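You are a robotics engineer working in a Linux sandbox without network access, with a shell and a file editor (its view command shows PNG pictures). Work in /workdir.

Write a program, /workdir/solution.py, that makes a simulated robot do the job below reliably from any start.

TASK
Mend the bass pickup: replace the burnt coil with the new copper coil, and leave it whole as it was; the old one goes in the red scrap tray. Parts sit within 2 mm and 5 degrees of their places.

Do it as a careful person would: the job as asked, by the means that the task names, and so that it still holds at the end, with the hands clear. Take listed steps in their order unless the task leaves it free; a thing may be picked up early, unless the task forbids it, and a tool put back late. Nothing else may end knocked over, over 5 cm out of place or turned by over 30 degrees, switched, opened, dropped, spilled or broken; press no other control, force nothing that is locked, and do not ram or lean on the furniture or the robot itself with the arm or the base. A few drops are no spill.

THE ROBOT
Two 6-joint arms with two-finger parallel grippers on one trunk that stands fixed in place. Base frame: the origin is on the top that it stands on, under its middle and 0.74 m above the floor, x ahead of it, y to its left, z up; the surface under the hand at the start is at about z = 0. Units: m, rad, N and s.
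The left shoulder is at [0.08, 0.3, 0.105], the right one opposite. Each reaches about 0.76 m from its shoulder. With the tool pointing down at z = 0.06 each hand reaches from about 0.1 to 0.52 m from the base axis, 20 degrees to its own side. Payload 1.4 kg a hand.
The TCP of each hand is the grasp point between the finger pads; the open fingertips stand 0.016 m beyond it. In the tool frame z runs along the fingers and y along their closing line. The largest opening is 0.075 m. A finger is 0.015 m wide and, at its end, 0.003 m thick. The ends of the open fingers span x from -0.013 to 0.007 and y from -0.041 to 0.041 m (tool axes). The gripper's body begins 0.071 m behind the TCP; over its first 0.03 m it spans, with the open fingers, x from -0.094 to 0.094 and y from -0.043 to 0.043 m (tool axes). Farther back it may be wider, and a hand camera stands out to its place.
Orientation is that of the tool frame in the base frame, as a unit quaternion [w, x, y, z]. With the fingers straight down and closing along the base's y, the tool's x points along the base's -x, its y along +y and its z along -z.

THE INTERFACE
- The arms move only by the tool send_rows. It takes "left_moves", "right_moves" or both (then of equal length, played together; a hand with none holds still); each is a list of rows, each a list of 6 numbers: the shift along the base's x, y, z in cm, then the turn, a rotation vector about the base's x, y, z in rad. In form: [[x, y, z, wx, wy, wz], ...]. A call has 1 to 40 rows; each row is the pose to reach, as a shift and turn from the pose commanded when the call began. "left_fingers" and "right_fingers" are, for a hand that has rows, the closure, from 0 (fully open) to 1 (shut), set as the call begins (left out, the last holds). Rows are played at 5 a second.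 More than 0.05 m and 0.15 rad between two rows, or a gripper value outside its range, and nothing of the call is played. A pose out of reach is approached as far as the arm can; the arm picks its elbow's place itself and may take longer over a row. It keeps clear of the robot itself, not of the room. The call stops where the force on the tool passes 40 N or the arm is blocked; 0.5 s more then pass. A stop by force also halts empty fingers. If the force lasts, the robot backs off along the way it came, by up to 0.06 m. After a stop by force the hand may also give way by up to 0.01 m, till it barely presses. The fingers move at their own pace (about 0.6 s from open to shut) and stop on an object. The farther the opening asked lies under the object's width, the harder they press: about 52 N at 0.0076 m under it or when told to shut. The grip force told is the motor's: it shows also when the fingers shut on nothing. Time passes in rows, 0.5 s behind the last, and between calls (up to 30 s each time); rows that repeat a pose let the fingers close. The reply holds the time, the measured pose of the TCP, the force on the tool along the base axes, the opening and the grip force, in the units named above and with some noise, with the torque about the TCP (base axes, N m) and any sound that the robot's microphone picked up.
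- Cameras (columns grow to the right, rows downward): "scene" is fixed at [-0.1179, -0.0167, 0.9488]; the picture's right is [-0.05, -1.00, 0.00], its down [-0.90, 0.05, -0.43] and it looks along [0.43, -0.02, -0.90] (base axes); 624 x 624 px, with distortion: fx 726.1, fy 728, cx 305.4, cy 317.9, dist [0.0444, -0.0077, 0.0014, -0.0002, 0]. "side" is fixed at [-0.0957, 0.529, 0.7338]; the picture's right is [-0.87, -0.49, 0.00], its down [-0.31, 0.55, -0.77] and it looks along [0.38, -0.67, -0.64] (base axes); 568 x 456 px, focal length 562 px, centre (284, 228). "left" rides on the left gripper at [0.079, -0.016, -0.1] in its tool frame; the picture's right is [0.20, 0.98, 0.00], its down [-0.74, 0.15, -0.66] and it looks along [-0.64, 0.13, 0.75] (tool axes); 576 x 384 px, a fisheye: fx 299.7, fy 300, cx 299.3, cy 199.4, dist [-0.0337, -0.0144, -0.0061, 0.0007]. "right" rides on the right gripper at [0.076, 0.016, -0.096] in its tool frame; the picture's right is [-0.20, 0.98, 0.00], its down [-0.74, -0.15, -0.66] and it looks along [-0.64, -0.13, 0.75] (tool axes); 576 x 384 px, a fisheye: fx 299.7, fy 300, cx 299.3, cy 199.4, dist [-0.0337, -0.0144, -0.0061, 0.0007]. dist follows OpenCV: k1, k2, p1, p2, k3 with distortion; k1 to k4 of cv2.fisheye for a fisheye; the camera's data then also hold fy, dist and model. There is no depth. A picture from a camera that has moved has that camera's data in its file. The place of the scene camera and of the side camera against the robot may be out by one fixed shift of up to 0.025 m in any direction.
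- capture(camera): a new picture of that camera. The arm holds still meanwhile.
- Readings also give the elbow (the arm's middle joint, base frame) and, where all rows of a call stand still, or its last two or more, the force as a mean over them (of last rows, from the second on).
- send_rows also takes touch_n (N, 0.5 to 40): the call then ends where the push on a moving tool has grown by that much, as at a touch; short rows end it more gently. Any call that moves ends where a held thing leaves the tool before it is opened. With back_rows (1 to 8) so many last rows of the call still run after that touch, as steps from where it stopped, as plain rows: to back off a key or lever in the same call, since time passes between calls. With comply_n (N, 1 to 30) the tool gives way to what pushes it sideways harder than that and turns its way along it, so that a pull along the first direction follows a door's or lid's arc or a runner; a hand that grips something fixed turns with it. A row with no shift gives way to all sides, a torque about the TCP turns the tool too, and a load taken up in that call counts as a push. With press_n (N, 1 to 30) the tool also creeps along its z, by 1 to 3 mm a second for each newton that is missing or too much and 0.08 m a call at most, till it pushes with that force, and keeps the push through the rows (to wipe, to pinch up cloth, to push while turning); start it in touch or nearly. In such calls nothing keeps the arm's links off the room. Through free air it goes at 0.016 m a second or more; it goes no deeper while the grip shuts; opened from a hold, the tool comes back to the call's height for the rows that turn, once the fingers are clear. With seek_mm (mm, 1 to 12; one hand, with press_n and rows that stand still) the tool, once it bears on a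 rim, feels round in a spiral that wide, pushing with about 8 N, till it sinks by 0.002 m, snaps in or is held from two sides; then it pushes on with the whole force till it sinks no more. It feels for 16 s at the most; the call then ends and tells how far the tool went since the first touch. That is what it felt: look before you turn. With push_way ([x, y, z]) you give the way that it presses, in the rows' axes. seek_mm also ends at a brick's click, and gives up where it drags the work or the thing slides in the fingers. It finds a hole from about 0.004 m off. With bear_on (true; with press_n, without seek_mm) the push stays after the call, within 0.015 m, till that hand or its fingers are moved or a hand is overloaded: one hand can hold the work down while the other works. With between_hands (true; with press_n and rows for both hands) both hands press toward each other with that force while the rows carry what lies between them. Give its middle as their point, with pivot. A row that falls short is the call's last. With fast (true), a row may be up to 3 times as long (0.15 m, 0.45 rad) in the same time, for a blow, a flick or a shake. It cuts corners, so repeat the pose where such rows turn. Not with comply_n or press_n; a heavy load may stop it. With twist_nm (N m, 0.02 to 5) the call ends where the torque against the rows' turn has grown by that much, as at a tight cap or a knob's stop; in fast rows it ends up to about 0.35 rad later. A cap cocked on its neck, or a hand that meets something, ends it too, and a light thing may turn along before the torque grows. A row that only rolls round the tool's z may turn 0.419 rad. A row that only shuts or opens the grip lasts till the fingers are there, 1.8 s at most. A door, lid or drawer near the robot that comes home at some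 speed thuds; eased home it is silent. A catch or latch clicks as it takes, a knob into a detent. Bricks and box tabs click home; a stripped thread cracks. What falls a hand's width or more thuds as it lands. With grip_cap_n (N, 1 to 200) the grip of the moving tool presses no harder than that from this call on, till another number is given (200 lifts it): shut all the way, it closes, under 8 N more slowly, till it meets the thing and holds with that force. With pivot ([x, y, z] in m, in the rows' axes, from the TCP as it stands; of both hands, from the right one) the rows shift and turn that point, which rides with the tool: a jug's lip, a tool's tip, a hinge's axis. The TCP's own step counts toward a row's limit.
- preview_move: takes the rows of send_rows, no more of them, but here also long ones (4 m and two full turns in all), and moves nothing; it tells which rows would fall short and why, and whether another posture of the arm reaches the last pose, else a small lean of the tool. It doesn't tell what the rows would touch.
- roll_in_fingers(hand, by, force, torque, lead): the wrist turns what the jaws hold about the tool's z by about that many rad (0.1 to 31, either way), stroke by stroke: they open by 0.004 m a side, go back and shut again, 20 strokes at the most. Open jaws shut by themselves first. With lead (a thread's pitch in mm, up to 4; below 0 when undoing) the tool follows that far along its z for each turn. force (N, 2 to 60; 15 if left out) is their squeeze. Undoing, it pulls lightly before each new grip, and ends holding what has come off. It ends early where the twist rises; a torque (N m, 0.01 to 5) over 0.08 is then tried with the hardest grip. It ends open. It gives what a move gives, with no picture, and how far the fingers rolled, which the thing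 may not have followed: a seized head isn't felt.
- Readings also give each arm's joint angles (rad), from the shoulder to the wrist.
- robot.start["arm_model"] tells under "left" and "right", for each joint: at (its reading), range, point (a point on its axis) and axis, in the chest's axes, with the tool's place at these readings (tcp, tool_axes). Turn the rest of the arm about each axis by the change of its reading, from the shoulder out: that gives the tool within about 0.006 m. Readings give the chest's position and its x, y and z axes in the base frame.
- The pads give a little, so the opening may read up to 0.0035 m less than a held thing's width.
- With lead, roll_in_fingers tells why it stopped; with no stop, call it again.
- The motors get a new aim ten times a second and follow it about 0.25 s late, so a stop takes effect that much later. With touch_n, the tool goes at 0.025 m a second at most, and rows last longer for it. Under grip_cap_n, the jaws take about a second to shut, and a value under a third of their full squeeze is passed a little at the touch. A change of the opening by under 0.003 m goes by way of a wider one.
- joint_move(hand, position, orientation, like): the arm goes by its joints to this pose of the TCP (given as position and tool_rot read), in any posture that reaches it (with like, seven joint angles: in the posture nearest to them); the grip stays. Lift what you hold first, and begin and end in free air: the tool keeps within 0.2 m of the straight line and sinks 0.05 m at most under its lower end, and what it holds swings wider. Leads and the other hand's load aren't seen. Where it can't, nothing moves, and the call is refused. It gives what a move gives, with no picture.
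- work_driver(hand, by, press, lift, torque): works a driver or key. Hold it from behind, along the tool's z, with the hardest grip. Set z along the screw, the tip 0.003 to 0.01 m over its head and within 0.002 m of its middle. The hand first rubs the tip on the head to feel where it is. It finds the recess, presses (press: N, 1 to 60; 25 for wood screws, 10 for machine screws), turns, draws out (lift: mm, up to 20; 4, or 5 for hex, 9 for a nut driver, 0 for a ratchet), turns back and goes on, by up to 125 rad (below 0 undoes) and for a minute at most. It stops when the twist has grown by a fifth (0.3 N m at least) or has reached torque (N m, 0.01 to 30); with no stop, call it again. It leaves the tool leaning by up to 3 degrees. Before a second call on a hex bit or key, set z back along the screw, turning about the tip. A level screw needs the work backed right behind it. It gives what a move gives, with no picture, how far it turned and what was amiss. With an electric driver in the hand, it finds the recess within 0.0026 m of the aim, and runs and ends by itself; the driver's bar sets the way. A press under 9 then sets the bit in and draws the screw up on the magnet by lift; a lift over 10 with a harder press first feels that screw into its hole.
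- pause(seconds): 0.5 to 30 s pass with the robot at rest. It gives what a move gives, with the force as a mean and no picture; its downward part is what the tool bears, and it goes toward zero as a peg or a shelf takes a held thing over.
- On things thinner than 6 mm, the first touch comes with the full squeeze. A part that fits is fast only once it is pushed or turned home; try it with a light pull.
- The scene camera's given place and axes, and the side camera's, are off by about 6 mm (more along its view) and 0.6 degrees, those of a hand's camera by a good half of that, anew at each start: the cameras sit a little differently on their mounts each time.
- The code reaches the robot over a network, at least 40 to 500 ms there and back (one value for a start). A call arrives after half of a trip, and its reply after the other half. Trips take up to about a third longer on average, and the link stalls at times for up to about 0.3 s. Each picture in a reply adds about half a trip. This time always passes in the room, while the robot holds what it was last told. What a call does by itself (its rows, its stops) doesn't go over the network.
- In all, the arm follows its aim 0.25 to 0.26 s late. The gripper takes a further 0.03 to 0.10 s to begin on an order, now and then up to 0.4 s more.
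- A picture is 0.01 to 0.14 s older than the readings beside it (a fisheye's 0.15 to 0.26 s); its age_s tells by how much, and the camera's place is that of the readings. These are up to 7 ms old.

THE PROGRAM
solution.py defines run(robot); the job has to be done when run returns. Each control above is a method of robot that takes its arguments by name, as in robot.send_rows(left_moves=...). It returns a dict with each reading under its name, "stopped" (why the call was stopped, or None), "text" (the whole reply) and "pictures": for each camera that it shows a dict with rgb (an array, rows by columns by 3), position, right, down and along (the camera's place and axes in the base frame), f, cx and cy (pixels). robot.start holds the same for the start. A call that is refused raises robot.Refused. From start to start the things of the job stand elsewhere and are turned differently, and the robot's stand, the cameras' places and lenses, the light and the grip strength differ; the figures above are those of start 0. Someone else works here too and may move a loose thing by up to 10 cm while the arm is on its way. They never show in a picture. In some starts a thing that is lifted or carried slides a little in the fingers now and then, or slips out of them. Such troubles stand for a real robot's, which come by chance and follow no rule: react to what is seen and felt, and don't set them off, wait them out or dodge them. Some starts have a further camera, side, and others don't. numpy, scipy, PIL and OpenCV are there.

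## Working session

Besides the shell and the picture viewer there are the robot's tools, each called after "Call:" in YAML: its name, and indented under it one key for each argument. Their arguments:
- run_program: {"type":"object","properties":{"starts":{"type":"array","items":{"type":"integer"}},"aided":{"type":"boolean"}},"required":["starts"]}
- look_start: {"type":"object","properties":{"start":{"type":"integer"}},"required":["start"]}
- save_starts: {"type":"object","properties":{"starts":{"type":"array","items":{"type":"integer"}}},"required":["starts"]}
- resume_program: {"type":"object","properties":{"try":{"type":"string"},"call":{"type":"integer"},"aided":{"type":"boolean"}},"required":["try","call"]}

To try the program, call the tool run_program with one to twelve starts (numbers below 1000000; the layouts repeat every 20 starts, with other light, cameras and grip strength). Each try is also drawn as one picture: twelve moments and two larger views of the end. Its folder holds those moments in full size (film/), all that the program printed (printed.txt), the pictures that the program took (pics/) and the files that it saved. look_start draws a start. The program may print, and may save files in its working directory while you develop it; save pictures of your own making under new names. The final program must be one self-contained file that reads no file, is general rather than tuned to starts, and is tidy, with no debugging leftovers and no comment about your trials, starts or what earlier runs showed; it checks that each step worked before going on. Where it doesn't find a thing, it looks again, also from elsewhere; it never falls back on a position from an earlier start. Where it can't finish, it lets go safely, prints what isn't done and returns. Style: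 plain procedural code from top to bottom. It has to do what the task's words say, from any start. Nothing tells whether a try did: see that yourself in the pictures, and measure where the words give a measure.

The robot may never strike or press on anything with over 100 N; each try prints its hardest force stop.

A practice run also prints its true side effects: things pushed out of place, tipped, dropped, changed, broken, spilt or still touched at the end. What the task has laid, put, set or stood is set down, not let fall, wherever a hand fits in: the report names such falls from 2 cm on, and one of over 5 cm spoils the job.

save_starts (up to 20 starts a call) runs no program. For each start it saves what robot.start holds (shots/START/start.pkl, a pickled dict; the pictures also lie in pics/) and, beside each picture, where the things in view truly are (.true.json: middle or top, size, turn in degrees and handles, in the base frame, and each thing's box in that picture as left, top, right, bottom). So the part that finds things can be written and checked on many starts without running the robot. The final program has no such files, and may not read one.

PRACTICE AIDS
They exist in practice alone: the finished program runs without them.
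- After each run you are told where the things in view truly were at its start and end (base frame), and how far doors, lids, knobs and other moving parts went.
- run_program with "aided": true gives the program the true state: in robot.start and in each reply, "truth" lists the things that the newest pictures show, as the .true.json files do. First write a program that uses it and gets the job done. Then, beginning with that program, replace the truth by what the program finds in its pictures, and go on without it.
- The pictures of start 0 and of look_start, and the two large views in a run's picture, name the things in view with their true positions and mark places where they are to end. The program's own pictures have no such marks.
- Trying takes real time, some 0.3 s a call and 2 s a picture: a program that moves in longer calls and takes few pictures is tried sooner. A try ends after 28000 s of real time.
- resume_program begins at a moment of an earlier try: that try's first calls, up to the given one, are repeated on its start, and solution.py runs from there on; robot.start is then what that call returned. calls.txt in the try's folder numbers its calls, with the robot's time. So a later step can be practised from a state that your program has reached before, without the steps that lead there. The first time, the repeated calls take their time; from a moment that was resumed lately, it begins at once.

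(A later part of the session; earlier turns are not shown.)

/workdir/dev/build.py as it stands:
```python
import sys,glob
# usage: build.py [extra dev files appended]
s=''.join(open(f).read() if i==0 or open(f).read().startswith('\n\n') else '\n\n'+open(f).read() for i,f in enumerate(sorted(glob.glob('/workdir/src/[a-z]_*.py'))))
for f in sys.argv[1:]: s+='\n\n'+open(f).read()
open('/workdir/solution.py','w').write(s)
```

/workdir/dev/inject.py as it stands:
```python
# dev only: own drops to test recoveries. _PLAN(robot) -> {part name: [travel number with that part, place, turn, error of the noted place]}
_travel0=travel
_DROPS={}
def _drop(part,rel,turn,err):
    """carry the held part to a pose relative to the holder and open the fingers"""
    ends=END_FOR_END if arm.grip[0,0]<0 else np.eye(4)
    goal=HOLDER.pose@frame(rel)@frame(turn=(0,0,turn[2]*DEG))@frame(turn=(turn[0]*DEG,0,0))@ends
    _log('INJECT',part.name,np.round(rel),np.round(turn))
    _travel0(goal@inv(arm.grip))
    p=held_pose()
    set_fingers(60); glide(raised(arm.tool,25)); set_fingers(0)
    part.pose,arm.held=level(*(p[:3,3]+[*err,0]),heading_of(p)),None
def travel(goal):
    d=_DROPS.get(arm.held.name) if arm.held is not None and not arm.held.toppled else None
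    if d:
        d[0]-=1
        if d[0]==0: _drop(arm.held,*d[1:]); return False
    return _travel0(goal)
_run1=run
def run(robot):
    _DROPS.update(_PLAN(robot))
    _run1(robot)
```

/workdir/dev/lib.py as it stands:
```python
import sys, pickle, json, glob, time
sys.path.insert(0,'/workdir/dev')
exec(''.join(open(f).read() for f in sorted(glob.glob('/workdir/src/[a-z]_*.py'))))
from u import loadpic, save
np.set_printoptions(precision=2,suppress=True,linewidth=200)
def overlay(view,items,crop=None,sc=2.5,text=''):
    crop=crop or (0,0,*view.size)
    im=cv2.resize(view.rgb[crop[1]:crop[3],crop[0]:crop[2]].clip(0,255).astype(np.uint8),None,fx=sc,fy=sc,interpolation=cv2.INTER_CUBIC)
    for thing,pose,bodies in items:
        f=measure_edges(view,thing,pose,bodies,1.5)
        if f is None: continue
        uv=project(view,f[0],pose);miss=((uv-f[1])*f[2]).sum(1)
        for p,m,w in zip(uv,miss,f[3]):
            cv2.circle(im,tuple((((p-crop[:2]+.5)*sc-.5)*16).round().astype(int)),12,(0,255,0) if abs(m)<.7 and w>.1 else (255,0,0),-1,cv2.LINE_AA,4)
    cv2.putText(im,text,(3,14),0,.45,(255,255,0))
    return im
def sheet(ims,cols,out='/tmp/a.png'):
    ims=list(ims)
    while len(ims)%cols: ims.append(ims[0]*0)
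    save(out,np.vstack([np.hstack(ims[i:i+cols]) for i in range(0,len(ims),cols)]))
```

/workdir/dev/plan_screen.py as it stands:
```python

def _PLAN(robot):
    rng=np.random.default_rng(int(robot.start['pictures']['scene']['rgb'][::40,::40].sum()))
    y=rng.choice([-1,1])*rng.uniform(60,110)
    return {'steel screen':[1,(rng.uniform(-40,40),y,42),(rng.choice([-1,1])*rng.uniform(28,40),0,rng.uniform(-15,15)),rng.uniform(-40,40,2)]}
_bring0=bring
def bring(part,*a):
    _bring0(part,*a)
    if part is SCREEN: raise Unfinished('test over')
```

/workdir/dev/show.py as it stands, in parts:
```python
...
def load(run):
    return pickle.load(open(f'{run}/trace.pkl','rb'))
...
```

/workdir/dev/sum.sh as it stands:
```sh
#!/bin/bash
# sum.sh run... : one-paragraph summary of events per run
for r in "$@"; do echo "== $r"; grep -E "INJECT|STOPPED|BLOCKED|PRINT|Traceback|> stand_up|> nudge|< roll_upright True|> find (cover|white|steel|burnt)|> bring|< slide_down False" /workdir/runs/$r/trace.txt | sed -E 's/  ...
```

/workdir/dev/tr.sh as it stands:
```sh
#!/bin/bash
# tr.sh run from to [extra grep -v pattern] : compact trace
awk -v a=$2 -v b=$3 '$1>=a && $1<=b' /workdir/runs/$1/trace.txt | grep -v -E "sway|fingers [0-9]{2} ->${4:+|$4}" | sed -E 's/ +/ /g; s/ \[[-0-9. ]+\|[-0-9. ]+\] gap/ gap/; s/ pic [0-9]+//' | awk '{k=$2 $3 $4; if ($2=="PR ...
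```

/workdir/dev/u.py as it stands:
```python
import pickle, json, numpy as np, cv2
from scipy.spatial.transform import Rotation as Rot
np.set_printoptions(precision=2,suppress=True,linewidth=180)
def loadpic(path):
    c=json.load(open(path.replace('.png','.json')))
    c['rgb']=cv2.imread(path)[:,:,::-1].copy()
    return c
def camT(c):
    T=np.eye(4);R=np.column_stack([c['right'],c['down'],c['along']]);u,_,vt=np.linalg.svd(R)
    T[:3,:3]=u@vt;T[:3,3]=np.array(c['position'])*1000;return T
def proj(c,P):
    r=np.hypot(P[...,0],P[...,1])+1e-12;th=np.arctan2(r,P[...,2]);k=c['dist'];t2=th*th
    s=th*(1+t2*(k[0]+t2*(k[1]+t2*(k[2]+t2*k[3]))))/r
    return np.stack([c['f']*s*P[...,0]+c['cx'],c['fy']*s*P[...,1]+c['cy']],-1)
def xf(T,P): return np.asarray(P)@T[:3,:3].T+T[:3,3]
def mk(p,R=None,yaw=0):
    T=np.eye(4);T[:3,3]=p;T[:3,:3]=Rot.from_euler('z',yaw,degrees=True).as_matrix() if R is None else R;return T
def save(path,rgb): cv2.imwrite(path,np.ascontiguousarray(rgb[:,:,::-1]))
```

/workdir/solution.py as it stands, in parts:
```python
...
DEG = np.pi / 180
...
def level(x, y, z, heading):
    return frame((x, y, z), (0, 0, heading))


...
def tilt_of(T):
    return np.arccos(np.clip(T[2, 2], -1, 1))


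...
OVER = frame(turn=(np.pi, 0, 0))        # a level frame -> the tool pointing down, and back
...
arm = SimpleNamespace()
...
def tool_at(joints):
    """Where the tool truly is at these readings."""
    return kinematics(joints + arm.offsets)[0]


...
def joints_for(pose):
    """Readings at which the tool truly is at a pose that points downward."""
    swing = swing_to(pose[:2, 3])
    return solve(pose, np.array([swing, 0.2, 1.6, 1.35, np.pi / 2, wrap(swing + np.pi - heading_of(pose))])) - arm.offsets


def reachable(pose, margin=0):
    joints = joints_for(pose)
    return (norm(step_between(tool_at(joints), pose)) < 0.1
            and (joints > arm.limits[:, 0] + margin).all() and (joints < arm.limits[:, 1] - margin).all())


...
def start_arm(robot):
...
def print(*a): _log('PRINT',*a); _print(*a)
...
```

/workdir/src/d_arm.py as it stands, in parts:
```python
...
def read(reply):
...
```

```bash
cd /workdir && python3 dev/build.py && cat > /tmp/t.py <<'E'
import sys,pickle; sys.path.insert(0,'/workdir')
from solution import *
np.set_printoptions(precision=2,suppress=True,linewidth=200)
s=pickle.load(open('/workdir/shots/0/start.pkl','rb'))
start_arm(SimpleNamespace(start=s))
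for z in (25,95,140):
  for r in (40,80,120,160,200,480,500,520,540,560,580,600,640,700):
    g=level(60+r*np.cos(.4),-300+r*np.sin(.4),z,-90*DEG)@OVER
    j=joints_for(g); T=tool_at(np.clip(j,*arm.limits.T))
    if not reachable(g): print(z,r,reachable(g),j,T[:3,3]-g[:3,3],'%.0f'%(180-tilt_of(T)/DEG))
E
python3 /tmp/t.py
```

```text
25 500 False [ 0.48  1.13  0.5   1.51  1.57 -1.09] [-7.19 -3.73 -3.86] 1
25 520 False [ 0.48  1.15  0.48  1.51  1.57 -1.1 ] [-23.69 -12.2   -9.09] 1
25 540 False [ 0.47  1.17  0.47  1.5   1.57 -1.1 ] [-40.5  -20.79 -13.57] 0
25 560 False [ 0.47  1.18  0.46  1.5   1.57 -1.1 ] [-57.37 -29.44 -16.72] 0
25 580 False [ 0.47  1.19  0.45  1.5   1.57 -1.1 ] [-74.25 -38.12 -18.62] 0
25 600 False [ 0.46  1.19  0.44  1.51  1.57 -1.11] [-91.14 -46.79 -19.57] 0
25 640 False [ 0.46  1.2   0.43  1.51  1.57 -1.11] [-125.07  -64.04  -19.72] 1
25 700 False [ 0.45  1.2   0.42  1.52  1.57 -1.12] [-176.52  -89.59  -17.95] 1
95 40 False [ 1.02 -0.84  2.43  1.55  1.57 -0.55] [ 6.37 10.37 -1.59] 3
95 480 False [ 0.48  1.04  0.4   1.7   1.57 -1.09] [29.73 15.54 -6.44] 12
95 500 False [ 0.48  1.06  0.4   1.68  1.57 -1.09] [ 11.81   6.11 -14.1 ] 11
95 520 False [ 0.48  1.07  0.4   1.67  1.57 -1.1 ] [ -6.18  -3.32 -20.76] 10
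95 540 False [ 0.47  1.08  0.4   1.66  1.57 -1.1 ] [-24.16 -12.79 -26.16] 9
95 560 False [ 0.47  1.09  0.4   1.65  1.57 -1.1 ] [-42.1  -22.24 -30.4 ] 9
95 580 False [ 0.47  1.1   0.4   1.64  1.57 -1.1 ] [-60.03 -31.64 -33.72] 8
95 600 False [ 0.46  1.11  0.4   1.64  1.57 -1.11] [-77.96 -40.95 -36.34] 8
95 640 False [ 0.46  1.11  0.4   1.63  1.57 -1.11] [-113.85  -59.3   -40.12] 8
95 700 False [ 0.45  1.12  0.4   1.62  1.57 -1.12] [-167.83  -86.13  -43.58] 7
140 40 False [ 1.02 -0.78  2.24  1.69  1.57 -0.55] [24.44 39.76 -2.75] 11
140 80 False [ 0.8  -0.64  2.2   1.59  1.57 -0.77] [15.72 16.09 -1.89] 5
140 120 False [ 0.69 -0.5   2.13  1.5   1.57 -0.88] [ 1.31  1.08 -0.19] 0
140 480 False [ 0.48  0.97  0.4   1.77  1.57 -1.09] [ 29.62  15.45 -15.21] 16
140 500 False [ 0.48  0.99  0.4   1.75  1.57 -1.09] [ 12.28   6.16 -23.27] 15
140 520 False [ 0.47  1.    0.4   1.74  1.57 -1.1 ] [ -5.19  -3.23 -30.21] 14
140 540 False [ 0.47  1.01  0.4   1.73  1.57 -1.1 ] [-22.75 -12.66 -36.1 ] 13
140 560 False [ 0.47  1.02  0.4   1.72  1.57 -1.1 ] [-40.39 -22.06 -41.1 ] 13
140 580 False [ 0.46  1.03  0.4   1.71  1.57 -1.11] [-58.12 -31.4  -45.38] 12
140 600 False [ 0.46  1.04  0.4   1.7   1.57 -1.11] [-75.9  -40.66 -49.06] 12
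140 640 False [ 0.46  1.05  0.4   1.69  1.57 -1.11] [-111.66  -58.92  -55.05] 11
140 700 False [ 0.45  1.07  0.4   1.68  1.57 -1.12] [-165.63  -85.66  -61.65] 10
```

```bash
cd /workdir && cat dev/moved.py; python3 dev/moved.py $(ls runs | grep -E '^0(1[3-9]|20)') 2>&1 | tail -30
```

```text
import pickle,sys,glob,numpy as np
for run in sorted(glob.glob('/workdir/runs/'+sys.argv[1]+'*')):
    try: F=pickle.load(open(run+'/trace.pkl','rb'))
    except Exception: continue
    L=[l.split() for l in open(run+'/trace.txt') if '> bring' in l]
    last={}
    for f in F:
        cur=[' '.join(l[3:5]) for l in L if int(l[0])<f['pic'][0]];cur=cur[-1] if cur else ''
        for t in f['truth'] or []:
            for k in ('copper','screen','white','cover','burnt','red scrap'):
                if k in t['name'] and 'centre' in t:
                    c=np.array(t['centre'])*1000
                    if k in last and np.linalg.norm(c-last[k][0])>12 and c[2]<16 and last[k][0][2]<16 and (k not in cur or last[k][1]!=cur): print(run[-11:],k,'pic',f['pic'][0],last[k][0].round(),'->',c.round(),'during',cur)
                    last[k]=(c,cur)
```

```bash
cd /workdir && python3 dev/moved.py 0 2>&1 | tail -30
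```

```text
009_start10 screen pic 108 [ 404. -113.    4.] -> [425. -16.   4.] during 
015_start12 screen pic 112 [151.  56.   4.] -> [101.  70.   4.] during steel screen
015_start15 cover pic 86 [197. -91.  14.] -> [183. -90.  14.] during steel screen
/015_start9 white pic 73 [ 348. -121.    7.] -> [ 366. -179.    7.] during burnt coil
016_start21 cover pic 202 [ 371. -213.   14.] -> [ 374. -237.   14.] during steel screen
016_start21 cover pic 219 [ 376. -236.   14.] -> [ 388. -251.   14.] during steel screen
016_start21 cover pic 342 [ 394. -252.   14.] -> [ 407. -268.   14.] during steel screen
016_start27 white pic 193 [ 187. -138.    7.] -> [ 171. -140.    7.] during copper coil
016_start27 white pic 210 [ 171. -140.    7.] -> [ 161. -111.    7.] during copper coil
017_start21 white pic 347 [ 371. -112.    7.] -> [ 391. -111.    7.] during steel screen
017_start43 cover pic 54 [ 216. -131.   14.] -> [ 141. -126.   14.] during white coil
017_start43 screen pic 184 [ 404. -170.    4.] -> [ 388. -110.    4.] during steel screen
019_start29 cover pic 116 [ 166. -109.   14.] -> [ 148. -109.   14.] during burnt coil
019_start32 copper pic 58 [188. -81.   6.] -> [102. -84.   6.] during steel screen
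019_start33 white pic 79 [163.  21.   7.] -> [229.  44.   7.] during burnt coil
019_start33 cover pic 179 [ 355. -126.   14.] -> [ 367. -143.   14.] during white coil
019_start37 white pic 167 [ 166. -107.    7.] -> [ 148. -108.    7.] during steel screen
019_start41 red scrap pic 134 [339.  42.  13.] -> [337.  56.  13.] during burnt coil
```

```bash
cd /workdir && python3 - <<'E'
s=open('dev/plan_screen.py').read()
s=s.replace("rng.uniform(60,110)","rng.uniform(44,62)").replace("rng.choice([-1,1])*rng.uniform(28,40)","np.sign(y)*rng.uniform(-26,-12)")
open('dev/plan_screen.py','w').write(s)
E
python3 dev/build.py dev/trace.py dev/inject.py dev/plan_screen.py; W=170 dev/tr.sh 019_start41 189 200 | head -12
```

```text
189 move (124.5 85.2 57.5 h-90.8 t0.0) gap 20.9 t 373
190 see steel screen (125.6 81.6 32.2 h-90.8 t0.3) grip[1.13 0.29 -17.31 | -0.0 1.5 0.1] true [133, 85, 30] -90.0 1
190 > fit view
190 INJECT steel screen [ -1. -59. 42.] [ 19. 0. -10.]
191 move (195.0 -115.8 59.0 h-100.8 t18.7) gap 20.9 t 377
193 move (194.1 -115.7 82.2 h-100.8 t18.1) gap 60.1 t 380
194 fingers 0 -> 0.0
195 > locate steel screen
196 see steel screen None 23/0 true [198, -114, 11] -96.0 90
196 see steel screen* None 27/0 true [198, -114, 11] -96.0 90
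197 move (213.4 -171.1 95.0 h-100.2 t0.0) gap 41.4 t 390
198 see steel screen None 22/26 true [198, -114, 11] -96.0 90
```

Call:
run_program:
  starts: [41,49,50,52,53,55]
  aided: true

```text
start 41: the program ran to its end; ended at 141 s after 69 calls; force stops 0; side effects: none; picture: runs/021_start41/film.png
truly, at the start (base frame, m): copper coil middle [0.157, -0.118, 0.006], turned 14.0 degrees; white taped coil middle [0.269, -0.115, 0.044], turned -90.0 degrees; blue pickup cover middle [0.269, -0.115, 0.039], turned -90.0 degrees; scrap top [0.339, 0.042, 0.004], turned -1.0 degrees; valve shield middle [0.379, 0.275, 0.03], turned -90.0 degrees; valve shield middle [0.439, 0.275, 0.03], turned -90.0 degrees; valve shield middle [0.379, 0.219, 0.03], turned -90.0 degrees; green pilot jewel middle [0.319, 0.275, 0.009], turned -90.0 degrees; valve shield middle [0.379, 0.163, 0.03], turned -90.0 degrees; pointer knob middle [0.259, 0.275, 0.008], turned -100.0 degrees; red fuse cap middle [0.319, 0.163, 0.01], turned -90.0 degrees; pointer knob middle [0.259, 0.219, 0.008], turned -145.0 degrees; red patch plug middle [0.31, -0.422, 0.007], turned -90.0 degrees; pointer knob middle [0.259, 0.163, 0.008], turned -60.0 degrees; pointer knob middle [0.199, 0.275, 0.008], turned -70.0 degrees; red patch plug middle [0.31, -0.464, 0.007], turned -90.0 degrees
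truly, at the end (base frame, m): copper coil middle [0.157, -0.118, 0.006], turned 14.0 degrees; steel screen middle [0.22, -0.145, 0.004], turned -90.0 degrees; white taped coil middle [0.172, -0.038, 0.007], turned -90.0 degrees; blue pickup cover middle [0.377, -0.12, 0.014], turned -91.0 degrees; burnt coil middle [0.269, -0.115, 0.031], turned -90.0 degrees; scrap top [0.339, 0.042, 0.004], turned -1.0 degrees; valve shield middle [0.379, 0.275, 0.03], turned -90.0 degrees; valve shield middle [0.439, 0.275, 0.03], turned -90.0 degrees; valve shield middle [0.379, 0.219, 0.03], turned -90.0 degrees; green pilot jewel middle [0.319, 0.275, 0.009], turned -90.0 degrees; valve shield middle [0.379, 0.163, 0.03], turned -90.0 degrees; pointer knob middle [0.259, 0.275, 0.008], turned -100.0 degrees; red fuse cap middle [0.319, 0.163, 0.01], turned -90.0 degrees; pointer knob middle [0.259, 0.219, 0.008], turned -145.0 degrees; red patch plug middle [0.31, -0.422, 0.007], turned -90.0 degrees; pointer knob middle [0.259, 0.163, 0.008], turned -60.0 degrees
Stopped: test over. Not done: lift off the steel screen, lay the burnt coil in the scrap tray, fit the copper coil, fit the steel screen, fit the white coil, fit the cover, see that the burnt coil is still in the tray.

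start 49: the program ran to its end; ended at 149 s after 75 calls; force stops 0; side effects: none; picture: runs/021_start49/film.png
truly, at the start (base frame, m): copper coil middle [0.15, 0.074, 0.006], turned -14.0 degrees; white taped coil middle [0.269, -0.115, 0.044], turned -90.0 degrees; blue pickup cover middle [0.269, -0.115, 0.039], turned -90.0 degrees; scrap top [0.284, -0.275, 0.004], turned 0.0 degrees; valve shield middle [0.379, 0.275, 0.03], turned -90.0 degrees; valve shield middle [0.439, 0.275, 0.03], turned -90.0 degrees; valve shield middle [0.379, 0.219, 0.03], turned -90.0 degrees; green pilot jewel middle [0.319, 0.275, 0.009], turned -90.0 degrees; valve shield middle [0.379, 0.163, 0.03], turned -90.0 degrees; red scrap tray middle [0.284, -0.275, 0.013], turned 0.0 degrees; pointer knob middle [0.259, 0.275, 0.008], turned -100.0 degrees; red fuse cap middle [0.319, 0.163, 0.01], turned -90.0 degrees; pointer knob middle [0.259, 0.219, 0.008], turned -145.0 degrees; red patch plug middle [0.31, -0.422, 0.007], turned -90.0 degrees; pointer knob middle [0.259, 0.163, 0.008], turned -60.0 degrees; pointer knob middle [0.199, 0.275, 0.008], turned -70.0 degrees
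truly, at the end (base frame, m): copper coil middle [0.15, 0.074, 0.006], turned -14.0 degrees; steel screen middle [0.212, -0.143, 0.004], turned -80.0 degrees; white taped coil middle [0.165, -0.107, 0.007], turned -90.0 degrees; blue pickup cover middle [0.37, -0.127, 0.014], turned -91.0 degrees; burnt coil middle [0.269, -0.115, 0.031], turned -90.0 degrees; scrap top [0.284, -0.275, 0.004], turned 0.0 degrees; valve shield middle [0.379, 0.275, 0.03], turned -90.0 degrees; valve shield middle [0.439, 0.275, 0.03], turned -90.0 degrees; valve shield middle [0.379, 0.219, 0.03], turned -90.0 degrees; green pilot jewel middle [0.319, 0.275, 0.009], turned -90.0 degrees; valve shield middle [0.379, 0.163, 0.03], turned -90.0 degrees; pointer knob middle [0.259, 0.275, 0.008], turned -100.0 degrees; red fuse cap middle [0.319, 0.163, 0.01], turned -90.0 degrees; red scrap tray middle [0.284, -0.275, 0.013], turned 0.0 degrees; pointer knob middle [0.259, 0.219, 0.008], turned -145.0 degrees; red patch plug middle [0.31, -0.422, 0.007], turned -90.0 degrees
Stopped: test over. Not done: lift off the steel screen, lay the burnt coil in the scrap tray, fit the copper coil, fit the steel screen, fit the white coil, fit the cover, see that the burnt coil is still in the tray.

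start 50: the program ran to its end; ended at 151 s after 77 calls; force stops 0; side effects: none; picture: runs/021_start50/film.png
truly, at the start (base frame, m): copper coil middle [0.158, -0.023, 0.006], turned -109.0 degrees; blue pickup cover middle [0.269, -0.115, 0.039], turned -90.0 degrees; scrap top [0.284, -0.275, 0.004], turned 0.0 degrees; valve shield middle [0.379, 0.275, 0.03], turned -90.0 degrees; valve shield middle [0.439, 0.275, 0.03], turned -90.0 degrees; valve shield middle [0.379, 0.219, 0.03], turned -90.0 degrees; green pilot jewel middle [0.319, 0.275, 0.009], turned -90.0 degrees; valve shield middle [0.379, 0.163, 0.03], turned -90.0 degrees; red scrap tray middle [0.284, -0.275, 0.013], turned 0.0 degrees; pointer knob middle [0.259, 0.275, 0.008], turned -100.0 degrees; red fuse cap middle [0.319, 0.163, 0.01], turned -90.0 degrees; pointer knob middle [0.259, 0.219, 0.008], turned -145.0 degrees; red patch plug middle [0.31, -0.422, 0.007], turned -90.0 degrees; pointer knob middle [0.259, 0.163, 0.008], turned -60.0 degrees; pointer knob middle [0.199, 0.275, 0.008], turned -70.0 degrees; red patch plug middle [0.31, -0.464, 0.007], turned -90.0 degrees
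truly, at the end (base frame, m): copper coil middle [0.158, -0.023, 0.006], turned -109.0 degrees; steel screen middle [0.359, -0.059, 0.022], turned -77.0 degrees; white taped coil middle [0.188, -0.122, 0.007], turned -90.0 degrees; blue pickup cover middle [0.37, -0.127, 0.014], turned -90.0 degrees; burnt coil middle [0.269, -0.115, 0.031], turned -90.0 degrees; scrap top [0.284, -0.275, 0.004], turned 0.0 degrees; valve shield middle [0.379, 0.275, 0.03], turned -90.0 degrees; valve shield middle [0.439, 0.275, 0.03], turned -90.0 degrees; valve shield middle [0.379, 0.219, 0.03], turned -90.0 degrees; green pilot jewel middle [0.319, 0.275, 0.009], turned -90.0 degrees; valve shield middle [0.379, 0.163, 0.03], turned -90.0 degrees; pointer knob middle [0.259, 0.275, 0.008], turned -100.0 degrees; red scrap tray middle [0.284, -0.275, 0.013], turned 0.0 degrees; red fuse cap middle [0.319, 0.163, 0.01], turned -90.0 degrees; pointer knob middle [0.259, 0.219, 0.008], turned -145.0 degrees; red patch plug middle [0.31, -0.422, 0.007], turned -90.0 degrees
Stopped: the steel screen is out of reach. Not done: lift off the steel screen, lay the burnt coil in the scrap tray, fit the copper coil, fit the steel screen, fit the white coil, fit the cover, see that the burnt coil is still in the tray.

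start 52: the program ran to its end; ended at 143 s after 71 calls; force stops 0; side effects: none; picture: runs/021_start52/film.png
truly, at the start (base frame, m): copper coil middle [0.188, -0.081, 0.006], turned -163.0 degrees; white taped coil middle [0.319, -0.115, 0.044], turned -90.0 degrees; blue pickup cover middle [0.319, -0.115, 0.039], turned -90.0 degrees; scrap top [0.334, -0.275, 0.004], turned 0.0 degrees; valve shield middle [0.429, 0.219, 0.03], turned -90.0 degrees; valve shield middle [0.429, 0.163, 0.03], turned -90.0 degrees; valve shield middle [0.429, 0.275, 0.03], turned -90.0 degrees; red scrap tray middle [0.334, -0.275, 0.013], turned 0.0 degrees; red fuse cap middle [0.369, 0.163, 0.01], turned -90.0 degrees; green pilot jewel middle [0.369, 0.275, 0.009], turned -90.0 degrees; pointer knob middle [0.309, 0.219, 0.008], turned -145.0 degrees; valve shield middle [0.489, 0.275, 0.03], turned -90.0 degrees; pointer knob middle [0.309, 0.163, 0.008], turned -60.0 degrees; pointer knob middle [0.309, 0.275, 0.008], turned -100.0 degrees; red patch plug middle [0.36, -0.422, 0.007], turned -90.0 degrees; pointer knob middle [0.249, 0.219, 0.008], turned -125.0 degrees
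truly, at the end (base frame, m): copper coil middle [0.188, -0.081, 0.006], turned -163.0 degrees; steel screen middle [0.268, -0.106, 0.004], turned -88.0 degrees; white taped coil middle [0.185, 0.008, 0.007], turned -89.0 degrees; blue pickup cover middle [0.42, -0.126, 0.014], turned -90.0 degrees; burnt coil middle [0.319, -0.115, 0.031], turned -90.0 degrees; scrap top [0.334, -0.275, 0.004], turned 0.0 degrees; valve shield middle [0.429, 0.219, 0.03], turned -90.0 degrees; valve shield middle [0.429, 0.163, 0.03], turned -90.0 degrees; valve shield middle [0.429, 0.275, 0.03], turned -90.0 degrees; red fuse cap middle [0.369, 0.163, 0.01], turned -90.0 degrees; green pilot jewel middle [0.369, 0.275, 0.009], turned -90.0 degrees; pointer knob middle [0.309, 0.219, 0.008], turned -145.0 degrees; valve shield middle [0.489, 0.275, 0.03], turned -90.0 degrees; red scrap tray middle [0.334, -0.275, 0.013], turned 0.0 degrees; pointer knob middle [0.309, 0.163, 0.008], turned -60.0 degrees; pointer knob middle [0.309, 0.275, 0.008], turned -100.0 degrees
Stopped: test over. Not done: lift off the steel screen, lay the burnt coil in the scrap tray, fit the copper coil, fit the steel screen, fit the white coil, fit the cover, see that the burnt coil is still in the tray.

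start 53: the program ran to its end; ended at 152 s after 73 calls; force stops 0; side effects: none; picture: runs/021_start53/film.png
truly, at the start (base frame, m): copper coil middle [0.156, -0.081, 0.006], turned 130.0 degrees; blue pickup cover middle [0.269, -0.115, 0.039], turned -90.0 degrees; scrap top [0.284, -0.275, 0.004], turned 0.0 degrees; valve shield middle [0.379, 0.275, 0.03], turned -90.0 degrees; valve shield middle [0.439, 0.275, 0.03], turned -90.0 degrees; valve shield middle [0.379, 0.219, 0.03], turned -90.0 degrees; green pilot jewel middle [0.319, 0.275, 0.009], turned -90.0 degrees; valve shield middle [0.379, 0.163, 0.03], turned -90.0 degrees; red scrap tray middle [0.284, -0.275, 0.013], turned 0.0 degrees; pointer knob middle [0.259, 0.275, 0.008], turned -100.0 degrees; red fuse cap middle [0.319, 0.163, 0.01], turned -90.0 degrees; pointer knob middle [0.259, 0.219, 0.008], turned -145.0 degrees; red patch plug middle [0.31, -0.422, 0.007], turned -90.0 degrees; pointer knob middle [0.259, 0.163, 0.008], turned -60.0 degrees; pointer knob middle [0.199, 0.275, 0.008], turned -70.0 degrees; red patch plug middle [0.31, -0.464, 0.007], turned -90.0 degrees
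truly, at the end (base frame, m): copper coil middle [0.156, -0.081, 0.006], turned 130.0 degrees; steel screen middle [0.211, -0.104, 0.004], turned -97.0 degrees; white taped coil middle [0.167, 0.012, 0.007], turned -90.0 degrees; blue pickup cover middle [0.347, -0.129, 0.014], turned -90.0 degrees; burnt coil middle [0.269, -0.115, 0.031], turned -90.0 degrees; scrap top [0.284, -0.275, 0.004], turned 0.0 degrees; valve shield middle [0.379, 0.275, 0.03], turned -90.0 degrees; valve shield middle [0.439, 0.275, 0.03], turned -90.0 degrees; valve shield middle [0.379, 0.219, 0.03], turned -90.0 degrees; green pilot jewel middle [0.319, 0.275, 0.009], turned -90.0 degrees; valve shield middle [0.379, 0.163, 0.03], turned -90.0 degrees; pointer knob middle [0.259, 0.275, 0.008], turned -100.0 degrees; red scrap tray middle [0.284, -0.275, 0.013], turned 0.0 degrees; red fuse cap middle [0.319, 0.163, 0.01], turned -90.0 degrees; pointer knob middle [0.259, 0.219, 0.008], turned -145.0 degrees; red patch plug middle [0.31, -0.422, 0.007], turned -90.0 degrees
Stopped: test over. Not done: lift off the steel screen, lay the burnt coil in the scrap tray, fit the copper coil, fit the steel screen, fit the white coil, fit the cover, see that the burnt coil is still in the tray.

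start 55: the program ran to its end; ended at 179 s after 75 calls; force stops 0; side effects: none; picture: runs/021_start55/film.png
truly, at the start (base frame, m): copper coil middle [0.394, -0.101, 0.006], turned -54.0 degrees; white taped coil middle [0.269, -0.115, 0.044], turned -90.0 degrees; blue pickup cover middle [0.269, -0.115, 0.039], turned -90.0 degrees; scrap top [0.284, -0.275, 0.004], turned 0.0 degrees; valve shield middle [0.379, 0.275, 0.03], turned -90.0 degrees; valve shield middle [0.439, 0.275, 0.03], turned -90.0 degrees; valve shield middle [0.379, 0.219, 0.03], turned -90.0 degrees; green pilot jewel middle [0.319, 0.275, 0.009], turned -90.0 degrees; valve shield middle [0.379, 0.163, 0.03], turned -90.0 degrees; red scrap tray middle [0.284, -0.275, 0.013], turned 0.0 degrees; pointer knob middle [0.259, 0.275, 0.008], turned -100.0 degrees; red fuse cap middle [0.319, 0.163, 0.01], turned -90.0 degrees; pointer knob middle [0.259, 0.219, 0.008], turned -145.0 degrees; red patch plug middle [0.31, -0.422, 0.007], turned -90.0 degrees; pointer knob middle [0.259, 0.163, 0.008], turned -60.0 degrees; pointer knob middle [0.199, 0.275, 0.008], turned -70.0 degrees
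truly, at the end (base frame, m): copper coil middle [0.394, -0.101, 0.006], turned -54.0 degrees; steel screen middle [0.325, -0.144, 0.004], turned -81.0 degrees; white taped coil middle [0.164, 0.007, 0.007], turned -90.0 degrees; blue pickup cover middle [0.166, -0.107, 0.014], turned -90.0 degrees; burnt coil middle [0.269, -0.115, 0.031], turned -90.0 degrees; scrap top [0.284, -0.275, 0.004], turned 0.0 degrees; valve shield middle [0.379, 0.275, 0.03], turned -90.0 degrees; valve shield middle [0.439, 0.275, 0.03], turned -90.0 degrees; valve shield middle [0.379, 0.219, 0.03], turned -90.0 degrees; green pilot jewel middle [0.319, 0.275, 0.009], turned -90.0 degrees; valve shield middle [0.379, 0.163, 0.03], turned -90.0 degrees; pointer knob middle [0.259, 0.275, 0.008], turned -100.0 degrees; red fuse cap middle [0.319, 0.163, 0.01], turned -90.0 degrees; red scrap tray middle [0.284, -0.275, 0.013], turned 0.0 degrees; pointer knob middle [0.259, 0.219, 0.008], turned -145.0 degrees; red patch plug middle [0.31, -0.422, 0.007], turned -90.0 degrees
Stopped: test over. Not done: lift off the steel screen, lay the burnt coil in the scrap tray, fit the copper coil, fit the steel screen, fit the white coil, fit the cover, see that the burnt coil is still in the tray.
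```

```bash
cd /workdir && dev/sum.sh $(ls runs | grep ^021); for s in 41 49 50 52 53 55; do grep "see steel" runs/021_start$s/trace.txt | tail -1 | sed -E 's/.*true/true/'; done; n=$(grep INJECT runs/021_start50/trace.txt | awk '{print $1}'); W=170 dev/tr.sh 021_start50 $n 100
```

```text
== 021_start41
21 cover park | 36 white park | 51 screen park | 59 INJECT screen [ 26. -44. 42.] | 67 PRINT Stopped: test over. Not done: l | 
== 021_start49
23 cover park | 41 white park | 57 screen park | 65 INJECT screen [ 23. -45. 42.] | 73 PRINT Stopped: test over. Not done: l | 
== 021_start50
21 cover park | 36 white park | 51 screen park | 59 INJECT screen [-31. 58. 42.] | 67 > stand_up screen [ 274.29 -119.24 36 | 75 PRINT Stopped: the screen is out of r | 
== 021_start52
21 cover park | 38 white park | 53 screen park | 61 INJECT screen [-14. -53. 42.] | 69 PRINT Stopped: test over. Not done: l | 
== 021_start53
23 cover park | 38 white park | 55 screen park | 63 INJECT screen [-13. -56. 42.] | 71 PRINT Stopped: test over. Not done: l | 
== 021_start55
23 cover park | 38 white park | 56 screen park | 65 INJECT screen [30. 51. 42.] | 73 PRINT Stopped: test over. Not done: l | 
true [220, -145, 4] -90.0 0
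true [212, -143, 4] -80.0 0
true [359, -59, 22] -77.0 25
true [268, -106, 4] -88.0 0
true [211, -104, 4] -97.0 0
true [325, -144, 4] -81.0 0
 59 see steel screen (276.2 -119.1 56.3 h-90.3 t0.2) rel[-1.18 0.34 56.65 | -0.1 -0.2 0.3] grip[-0.49 -0.02 -18.86 | 0.1 -0.3 0.0] true [270, -114, 60] -90.0 0
 59 > park view
 59 INJECT steel screen [-31. 58. 42.] [-22. 0. 13.]
 60 move (341.2 -88.9 59.2 h-77.7 t22.3) gap 20.7 t 115
 62 move (369.8 -66.6 74.4 h-77.3 t14.8) gap 59.9 t 118
 63 fingers 0 -> 0.0
 64 > locate steel screen
 65 see steel screen None 31/53 true [359, -59, 22] -77.0 25
 65 see steel screen* None 35/71 true [359, -59, 22] -77.0 25
 66 move (386.1 -124.4 95.0 h-77.4 t0.0) gap 41.8 t 127
 67 see steel screen None 35/41 true [359, -59, 22] -77.0 25
 67 see steel screen* None 50/57 true [359, -59, 22] -77.0 25
 67 see steel screen None 43/59 33/72 31/76 true [359, -59, 22] -77.0 25
 67 see steel screen* (476.6 -161.5 -0.8 h87.7 t0.3) 84/98 82/100 81/100 true [359, -59, 22] -77.0 25
 67 > stand_up steel screen [ 274.29 -119.24 36. ]
 67 > top_direction steel screen [ 274.29 -119.24 36. ]
 67 < top_direction [202.3 -42.27 -36.81]
 67 > take steel screen
 69 move (475.6 -186.5 95.0 h-92.3 t0.0) gap 27.0 t 134
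 70 see steel screen* None 69/26 true [359, -59, 22] -77.0 25
 70 see steel screen* (479.9 -124.7 0.1 h87.5 t0.0) 71/99 69/99 59/99 true [359, -59, 22] -77.0 25
 70 see cover (376.7 -134.8 -0.7 h-90.8 t0.1) 78/94 true [370, -127, 14] -90.0 0
 70 > choose_grip steel screen
 71 < choose_grip (array([[ -0.04, 1. , 0. , 479
 72 move (479.9 -124.8 57.8 h-92.5 t0.0) gap 27.0 t 138
 73 see steel screen* (479.9 -124.1 -0.1 h88.2 t0.0) 58/51 true [359, -59, 22] -77.0 25
 73 see steel screen* (488.9 -51.6 0.3 h88.1 t0.5) 60/99 57/99 55/99 true [359, -59, 22] -77.0 25
 74 move (488.1 -76.6 95.0 h-91.9 t0.0) gap 27.0 t 143
 75 see steel screen* None 10/49 true [359, -59, 22] -77.0 25
 75 see steel screen* (531.4 32.6 -0.1 h78.5 t0.0) 70/100 70/100 70/100 true [359, -59, 22] -77.0 25
 75 see cover None 3/0 true [370, -127, 14] -90.0 0
 75 see cover (563.6 -128.2 0.5 h93.3 t0.2) 30/100 34/85 27/100 true [370, -127, 14] -90.0 0
 75 > choose_grip steel screen
 75 PRINT Stopped: the steel screen is out of reach. Not done: lift off the steel screen, lay the burnt coil in the scrap tray, fit the copper coil, fit the steel screen,
 75 > withdraw (397.7 -293.5 141.2 h179.6 t1.5)
 77 move (397.7 -293.5 141.2 h179.6 t1.5) gap 74.7 t 151
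 77 offsets [ 0. -4.66 7.58 -27.01 29.23 -28.15] play [ 6.77 22.08 17.01 10.47 12.83 13.72] mount [ 79.22 17.57 -99.74]
```

```bash
cd /workdir && python3 dev/show.py 021_start50 2 1 0,0,576,384 67 70 73 75 2>&1 | tail -2
```

```text
(no output)
```

View /tmp/a.png

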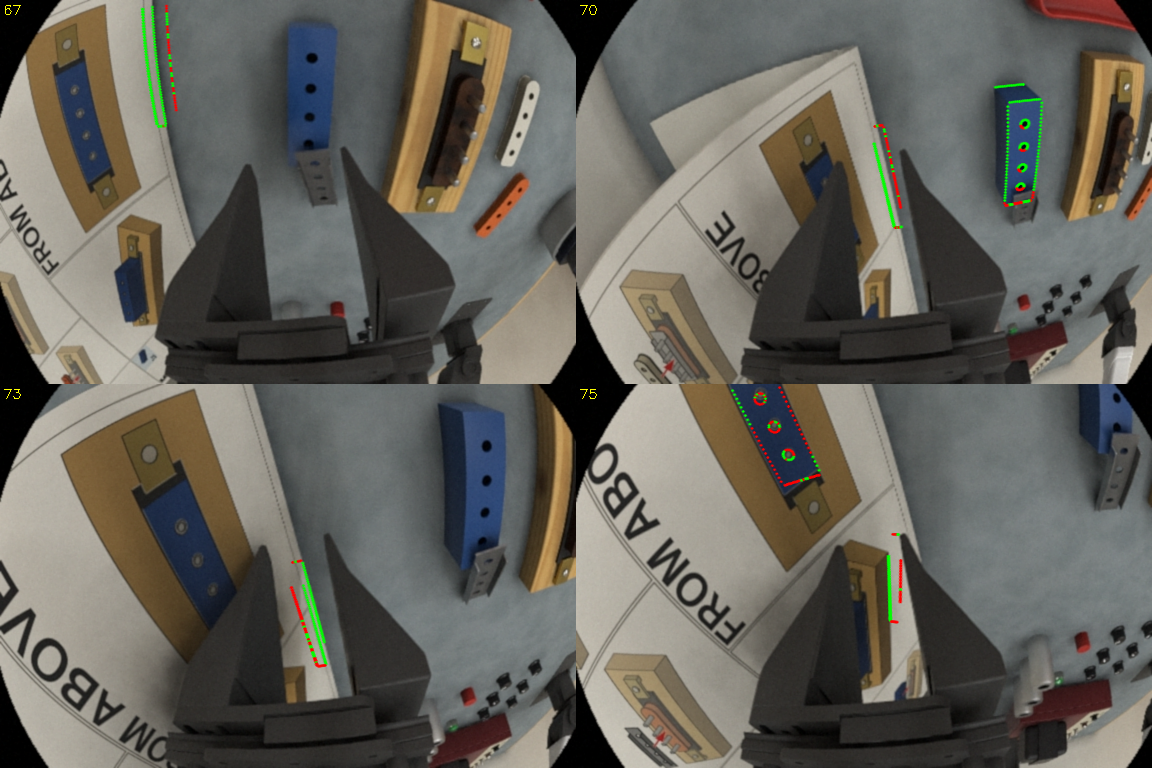

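```bash
cd /workdir && cat dev/lib.py; cat dev/topple_test.py; cat dev/show.py | head -40
```

```text
import sys, pickle, json, glob, time
sys.path.insert(0,'/workdir/dev')
exec(''.join(open(f).read() for f in sorted(glob.glob('/workdir/src/[a-z]_*.py'))))
from u import loadpic, save
np.set_printoptions(precision=2,suppress=True,linewidth=200)
def overlay(view,items,crop=None,sc=2.5,text=''):
    crop=crop or (0,0,*view.size)
    im=cv2.resize(view.rgb[crop[1]:crop[3],crop[0]:crop[2]].clip(0,255).astype(np.uint8),None,fx=sc,fy=sc,interpolation=cv2.INTER_CUBIC)
    for thing,pose,bodies in items:
        f=measure_edges(view,thing,pose,bodies,1.5)
        if f is None: continue
        uv=project(view,f[0],pose);miss=((uv-f[1])*f[2]).sum(1)
        for p,m,w in zip(uv,miss,f[3]):
            cv2.circle(im,tuple((((p-crop[:2]+.5)*sc-.5)*16).round().astype(int)),12,(0,255,0) if abs(m)<.7 and w>.1 else (255,0,0),-1,cv2.LINE_AA,4)
    cv2.putText(im,text,(3,14),0,.45,(255,255,0))
    return im
def sheet(ims,cols,out='/tmp/a.png'):
    ims=list(ims)
    while len(ims)%cols: ims.append(ims[0]*0)
    save(out,np.vstack([np.hstack(ims[i:i+cols]) for i in range(0,len(ims),cols)]))
# offline: is_nearby on logged pictures where a part is toppled
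import sys
exec(open('/workdir/dev/show.py').read().split("if __name__")[0])
name=sys.argv[1]; key={'cover':'cover','white coil':'white','steel screen':'screen'}.get(name,name)
part=TH[name]; ims=[]
bf=best_fit
def best_fit(view,thing,guesses,spread):
    r=bf(view,thing,guesses,spread)
    if r[1] is not None: log.append('%d%s:%d'%([a['outline'] is thing.outline for a in thing.attitudes].index(True),'a' if spread is LOOSE else '',r[0]*100))
    return r
for run in sys.argv[2:]:
    run='/workdir/runs/'+run; seen=set(); n=0
    for f in load(run):
        t=[x for x in f['truth'] or [] if key in x['name']]
        if f['thing']!=name or f['held'] or f['pic'][1]!='right' or f['pic'] in seen or not t or abs(t[0]['tilt'])<30 or f['tool'][2,3]>120: continue
        seen.add(f['pic']); n+=1
        if n>int(os.environ.get("N",5)): break
        arm.held=None; HOLDER.pose=f['holder']; HOLDER.reversed=False; TRAY.pose=HOLDER.pose@level(160,15,0,90*DEG)
        stack[:]=[TH[s] for s in f['stack'] if s!=name]
        for p in PARTS: p.pose=seat_of(p)
        v=viewof(run,f); log=[]; t0=time.time()
        ok=is_nearby(v,part,np.array(t[0]['centre'][:2])*1000+[15,20])
        print(run[-11:],f['pic'][0],'true',np.round(np.array(t[0]['centre'])*1000),t[0]['tilt'],'|',' '.join(log),'|',ok and (part.pose[:3,3].round(1),round(tilt_of(part.pose)/DEG,1),part.width),'%.1fs'%(time.time()-t0))
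        ims.append(overlay(v,[(part,part.pose,[])] if ok else [],(100,20,500,320),0.85,run[-5:]+str(f['pic'][0])))
sheet(ims,4)
# show.py run out cols scale crop(x0,y0,x1,y1) pic[:thing] ...   overlays the logged fits (refit=1 refits with current models)
import sys,os
exec(open('/workdir/dev/lib.py').read())
def load(run):
    return pickle.load(open(f'{run}/trace.pkl','rb'))
def picpath(run,n):
    caps=[int(l.split()[0]) for l in open(run+'/calls.txt') if 'capture' in l]
    return sorted(p for p in glob.glob(run+'/pics/*.png') if '/000_' not in p)[caps.index(n)]
def viewof(run,f):
    c=loadpic(picpath(run,f['pic'][0]));v=new_view(c,f['place']);v.hidden=f['hidden'];return v
TH={t.name:t for t in PARTS+[HOLDER,TRAY]}
if __name__=='__main__':
    run=glob.glob(f'/workdir/runs/{sys.argv[1]}')[0];F=load(run);ims=[];crop=tuple(map(int,sys.argv[4].split(',')))
    for a in sys.argv[5:]:
        n,_,th=a.partition(':');fs={f['thing']:f for f in F if f['pic'][0]==int(n) and th in f['thing']}
        if not fs: fs={None:[f for f in F if f['pic'][0]==int(n)][0]}
        v=viewof(run,list(fs.values())[0])
        for k,f in fs.items():
            if k and hasattr(TH[k],'attitudes'): set_attitude(TH[k],TH[k].attitudes[int(f.get('toppled',0))])
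        items=[] if os.environ.get('RAW') else [(TH[k],f['pose'] if f['pose'] is not None else f['guesses'][0],f['bodies']) for k,f in fs.items() if k and (f['pose'] is not None or f['guesses'])]
        ims.append(overlay(v,items,crop,float(sys.argv[3]),a))
    sheet(ims,int(sys.argv[2]))
```

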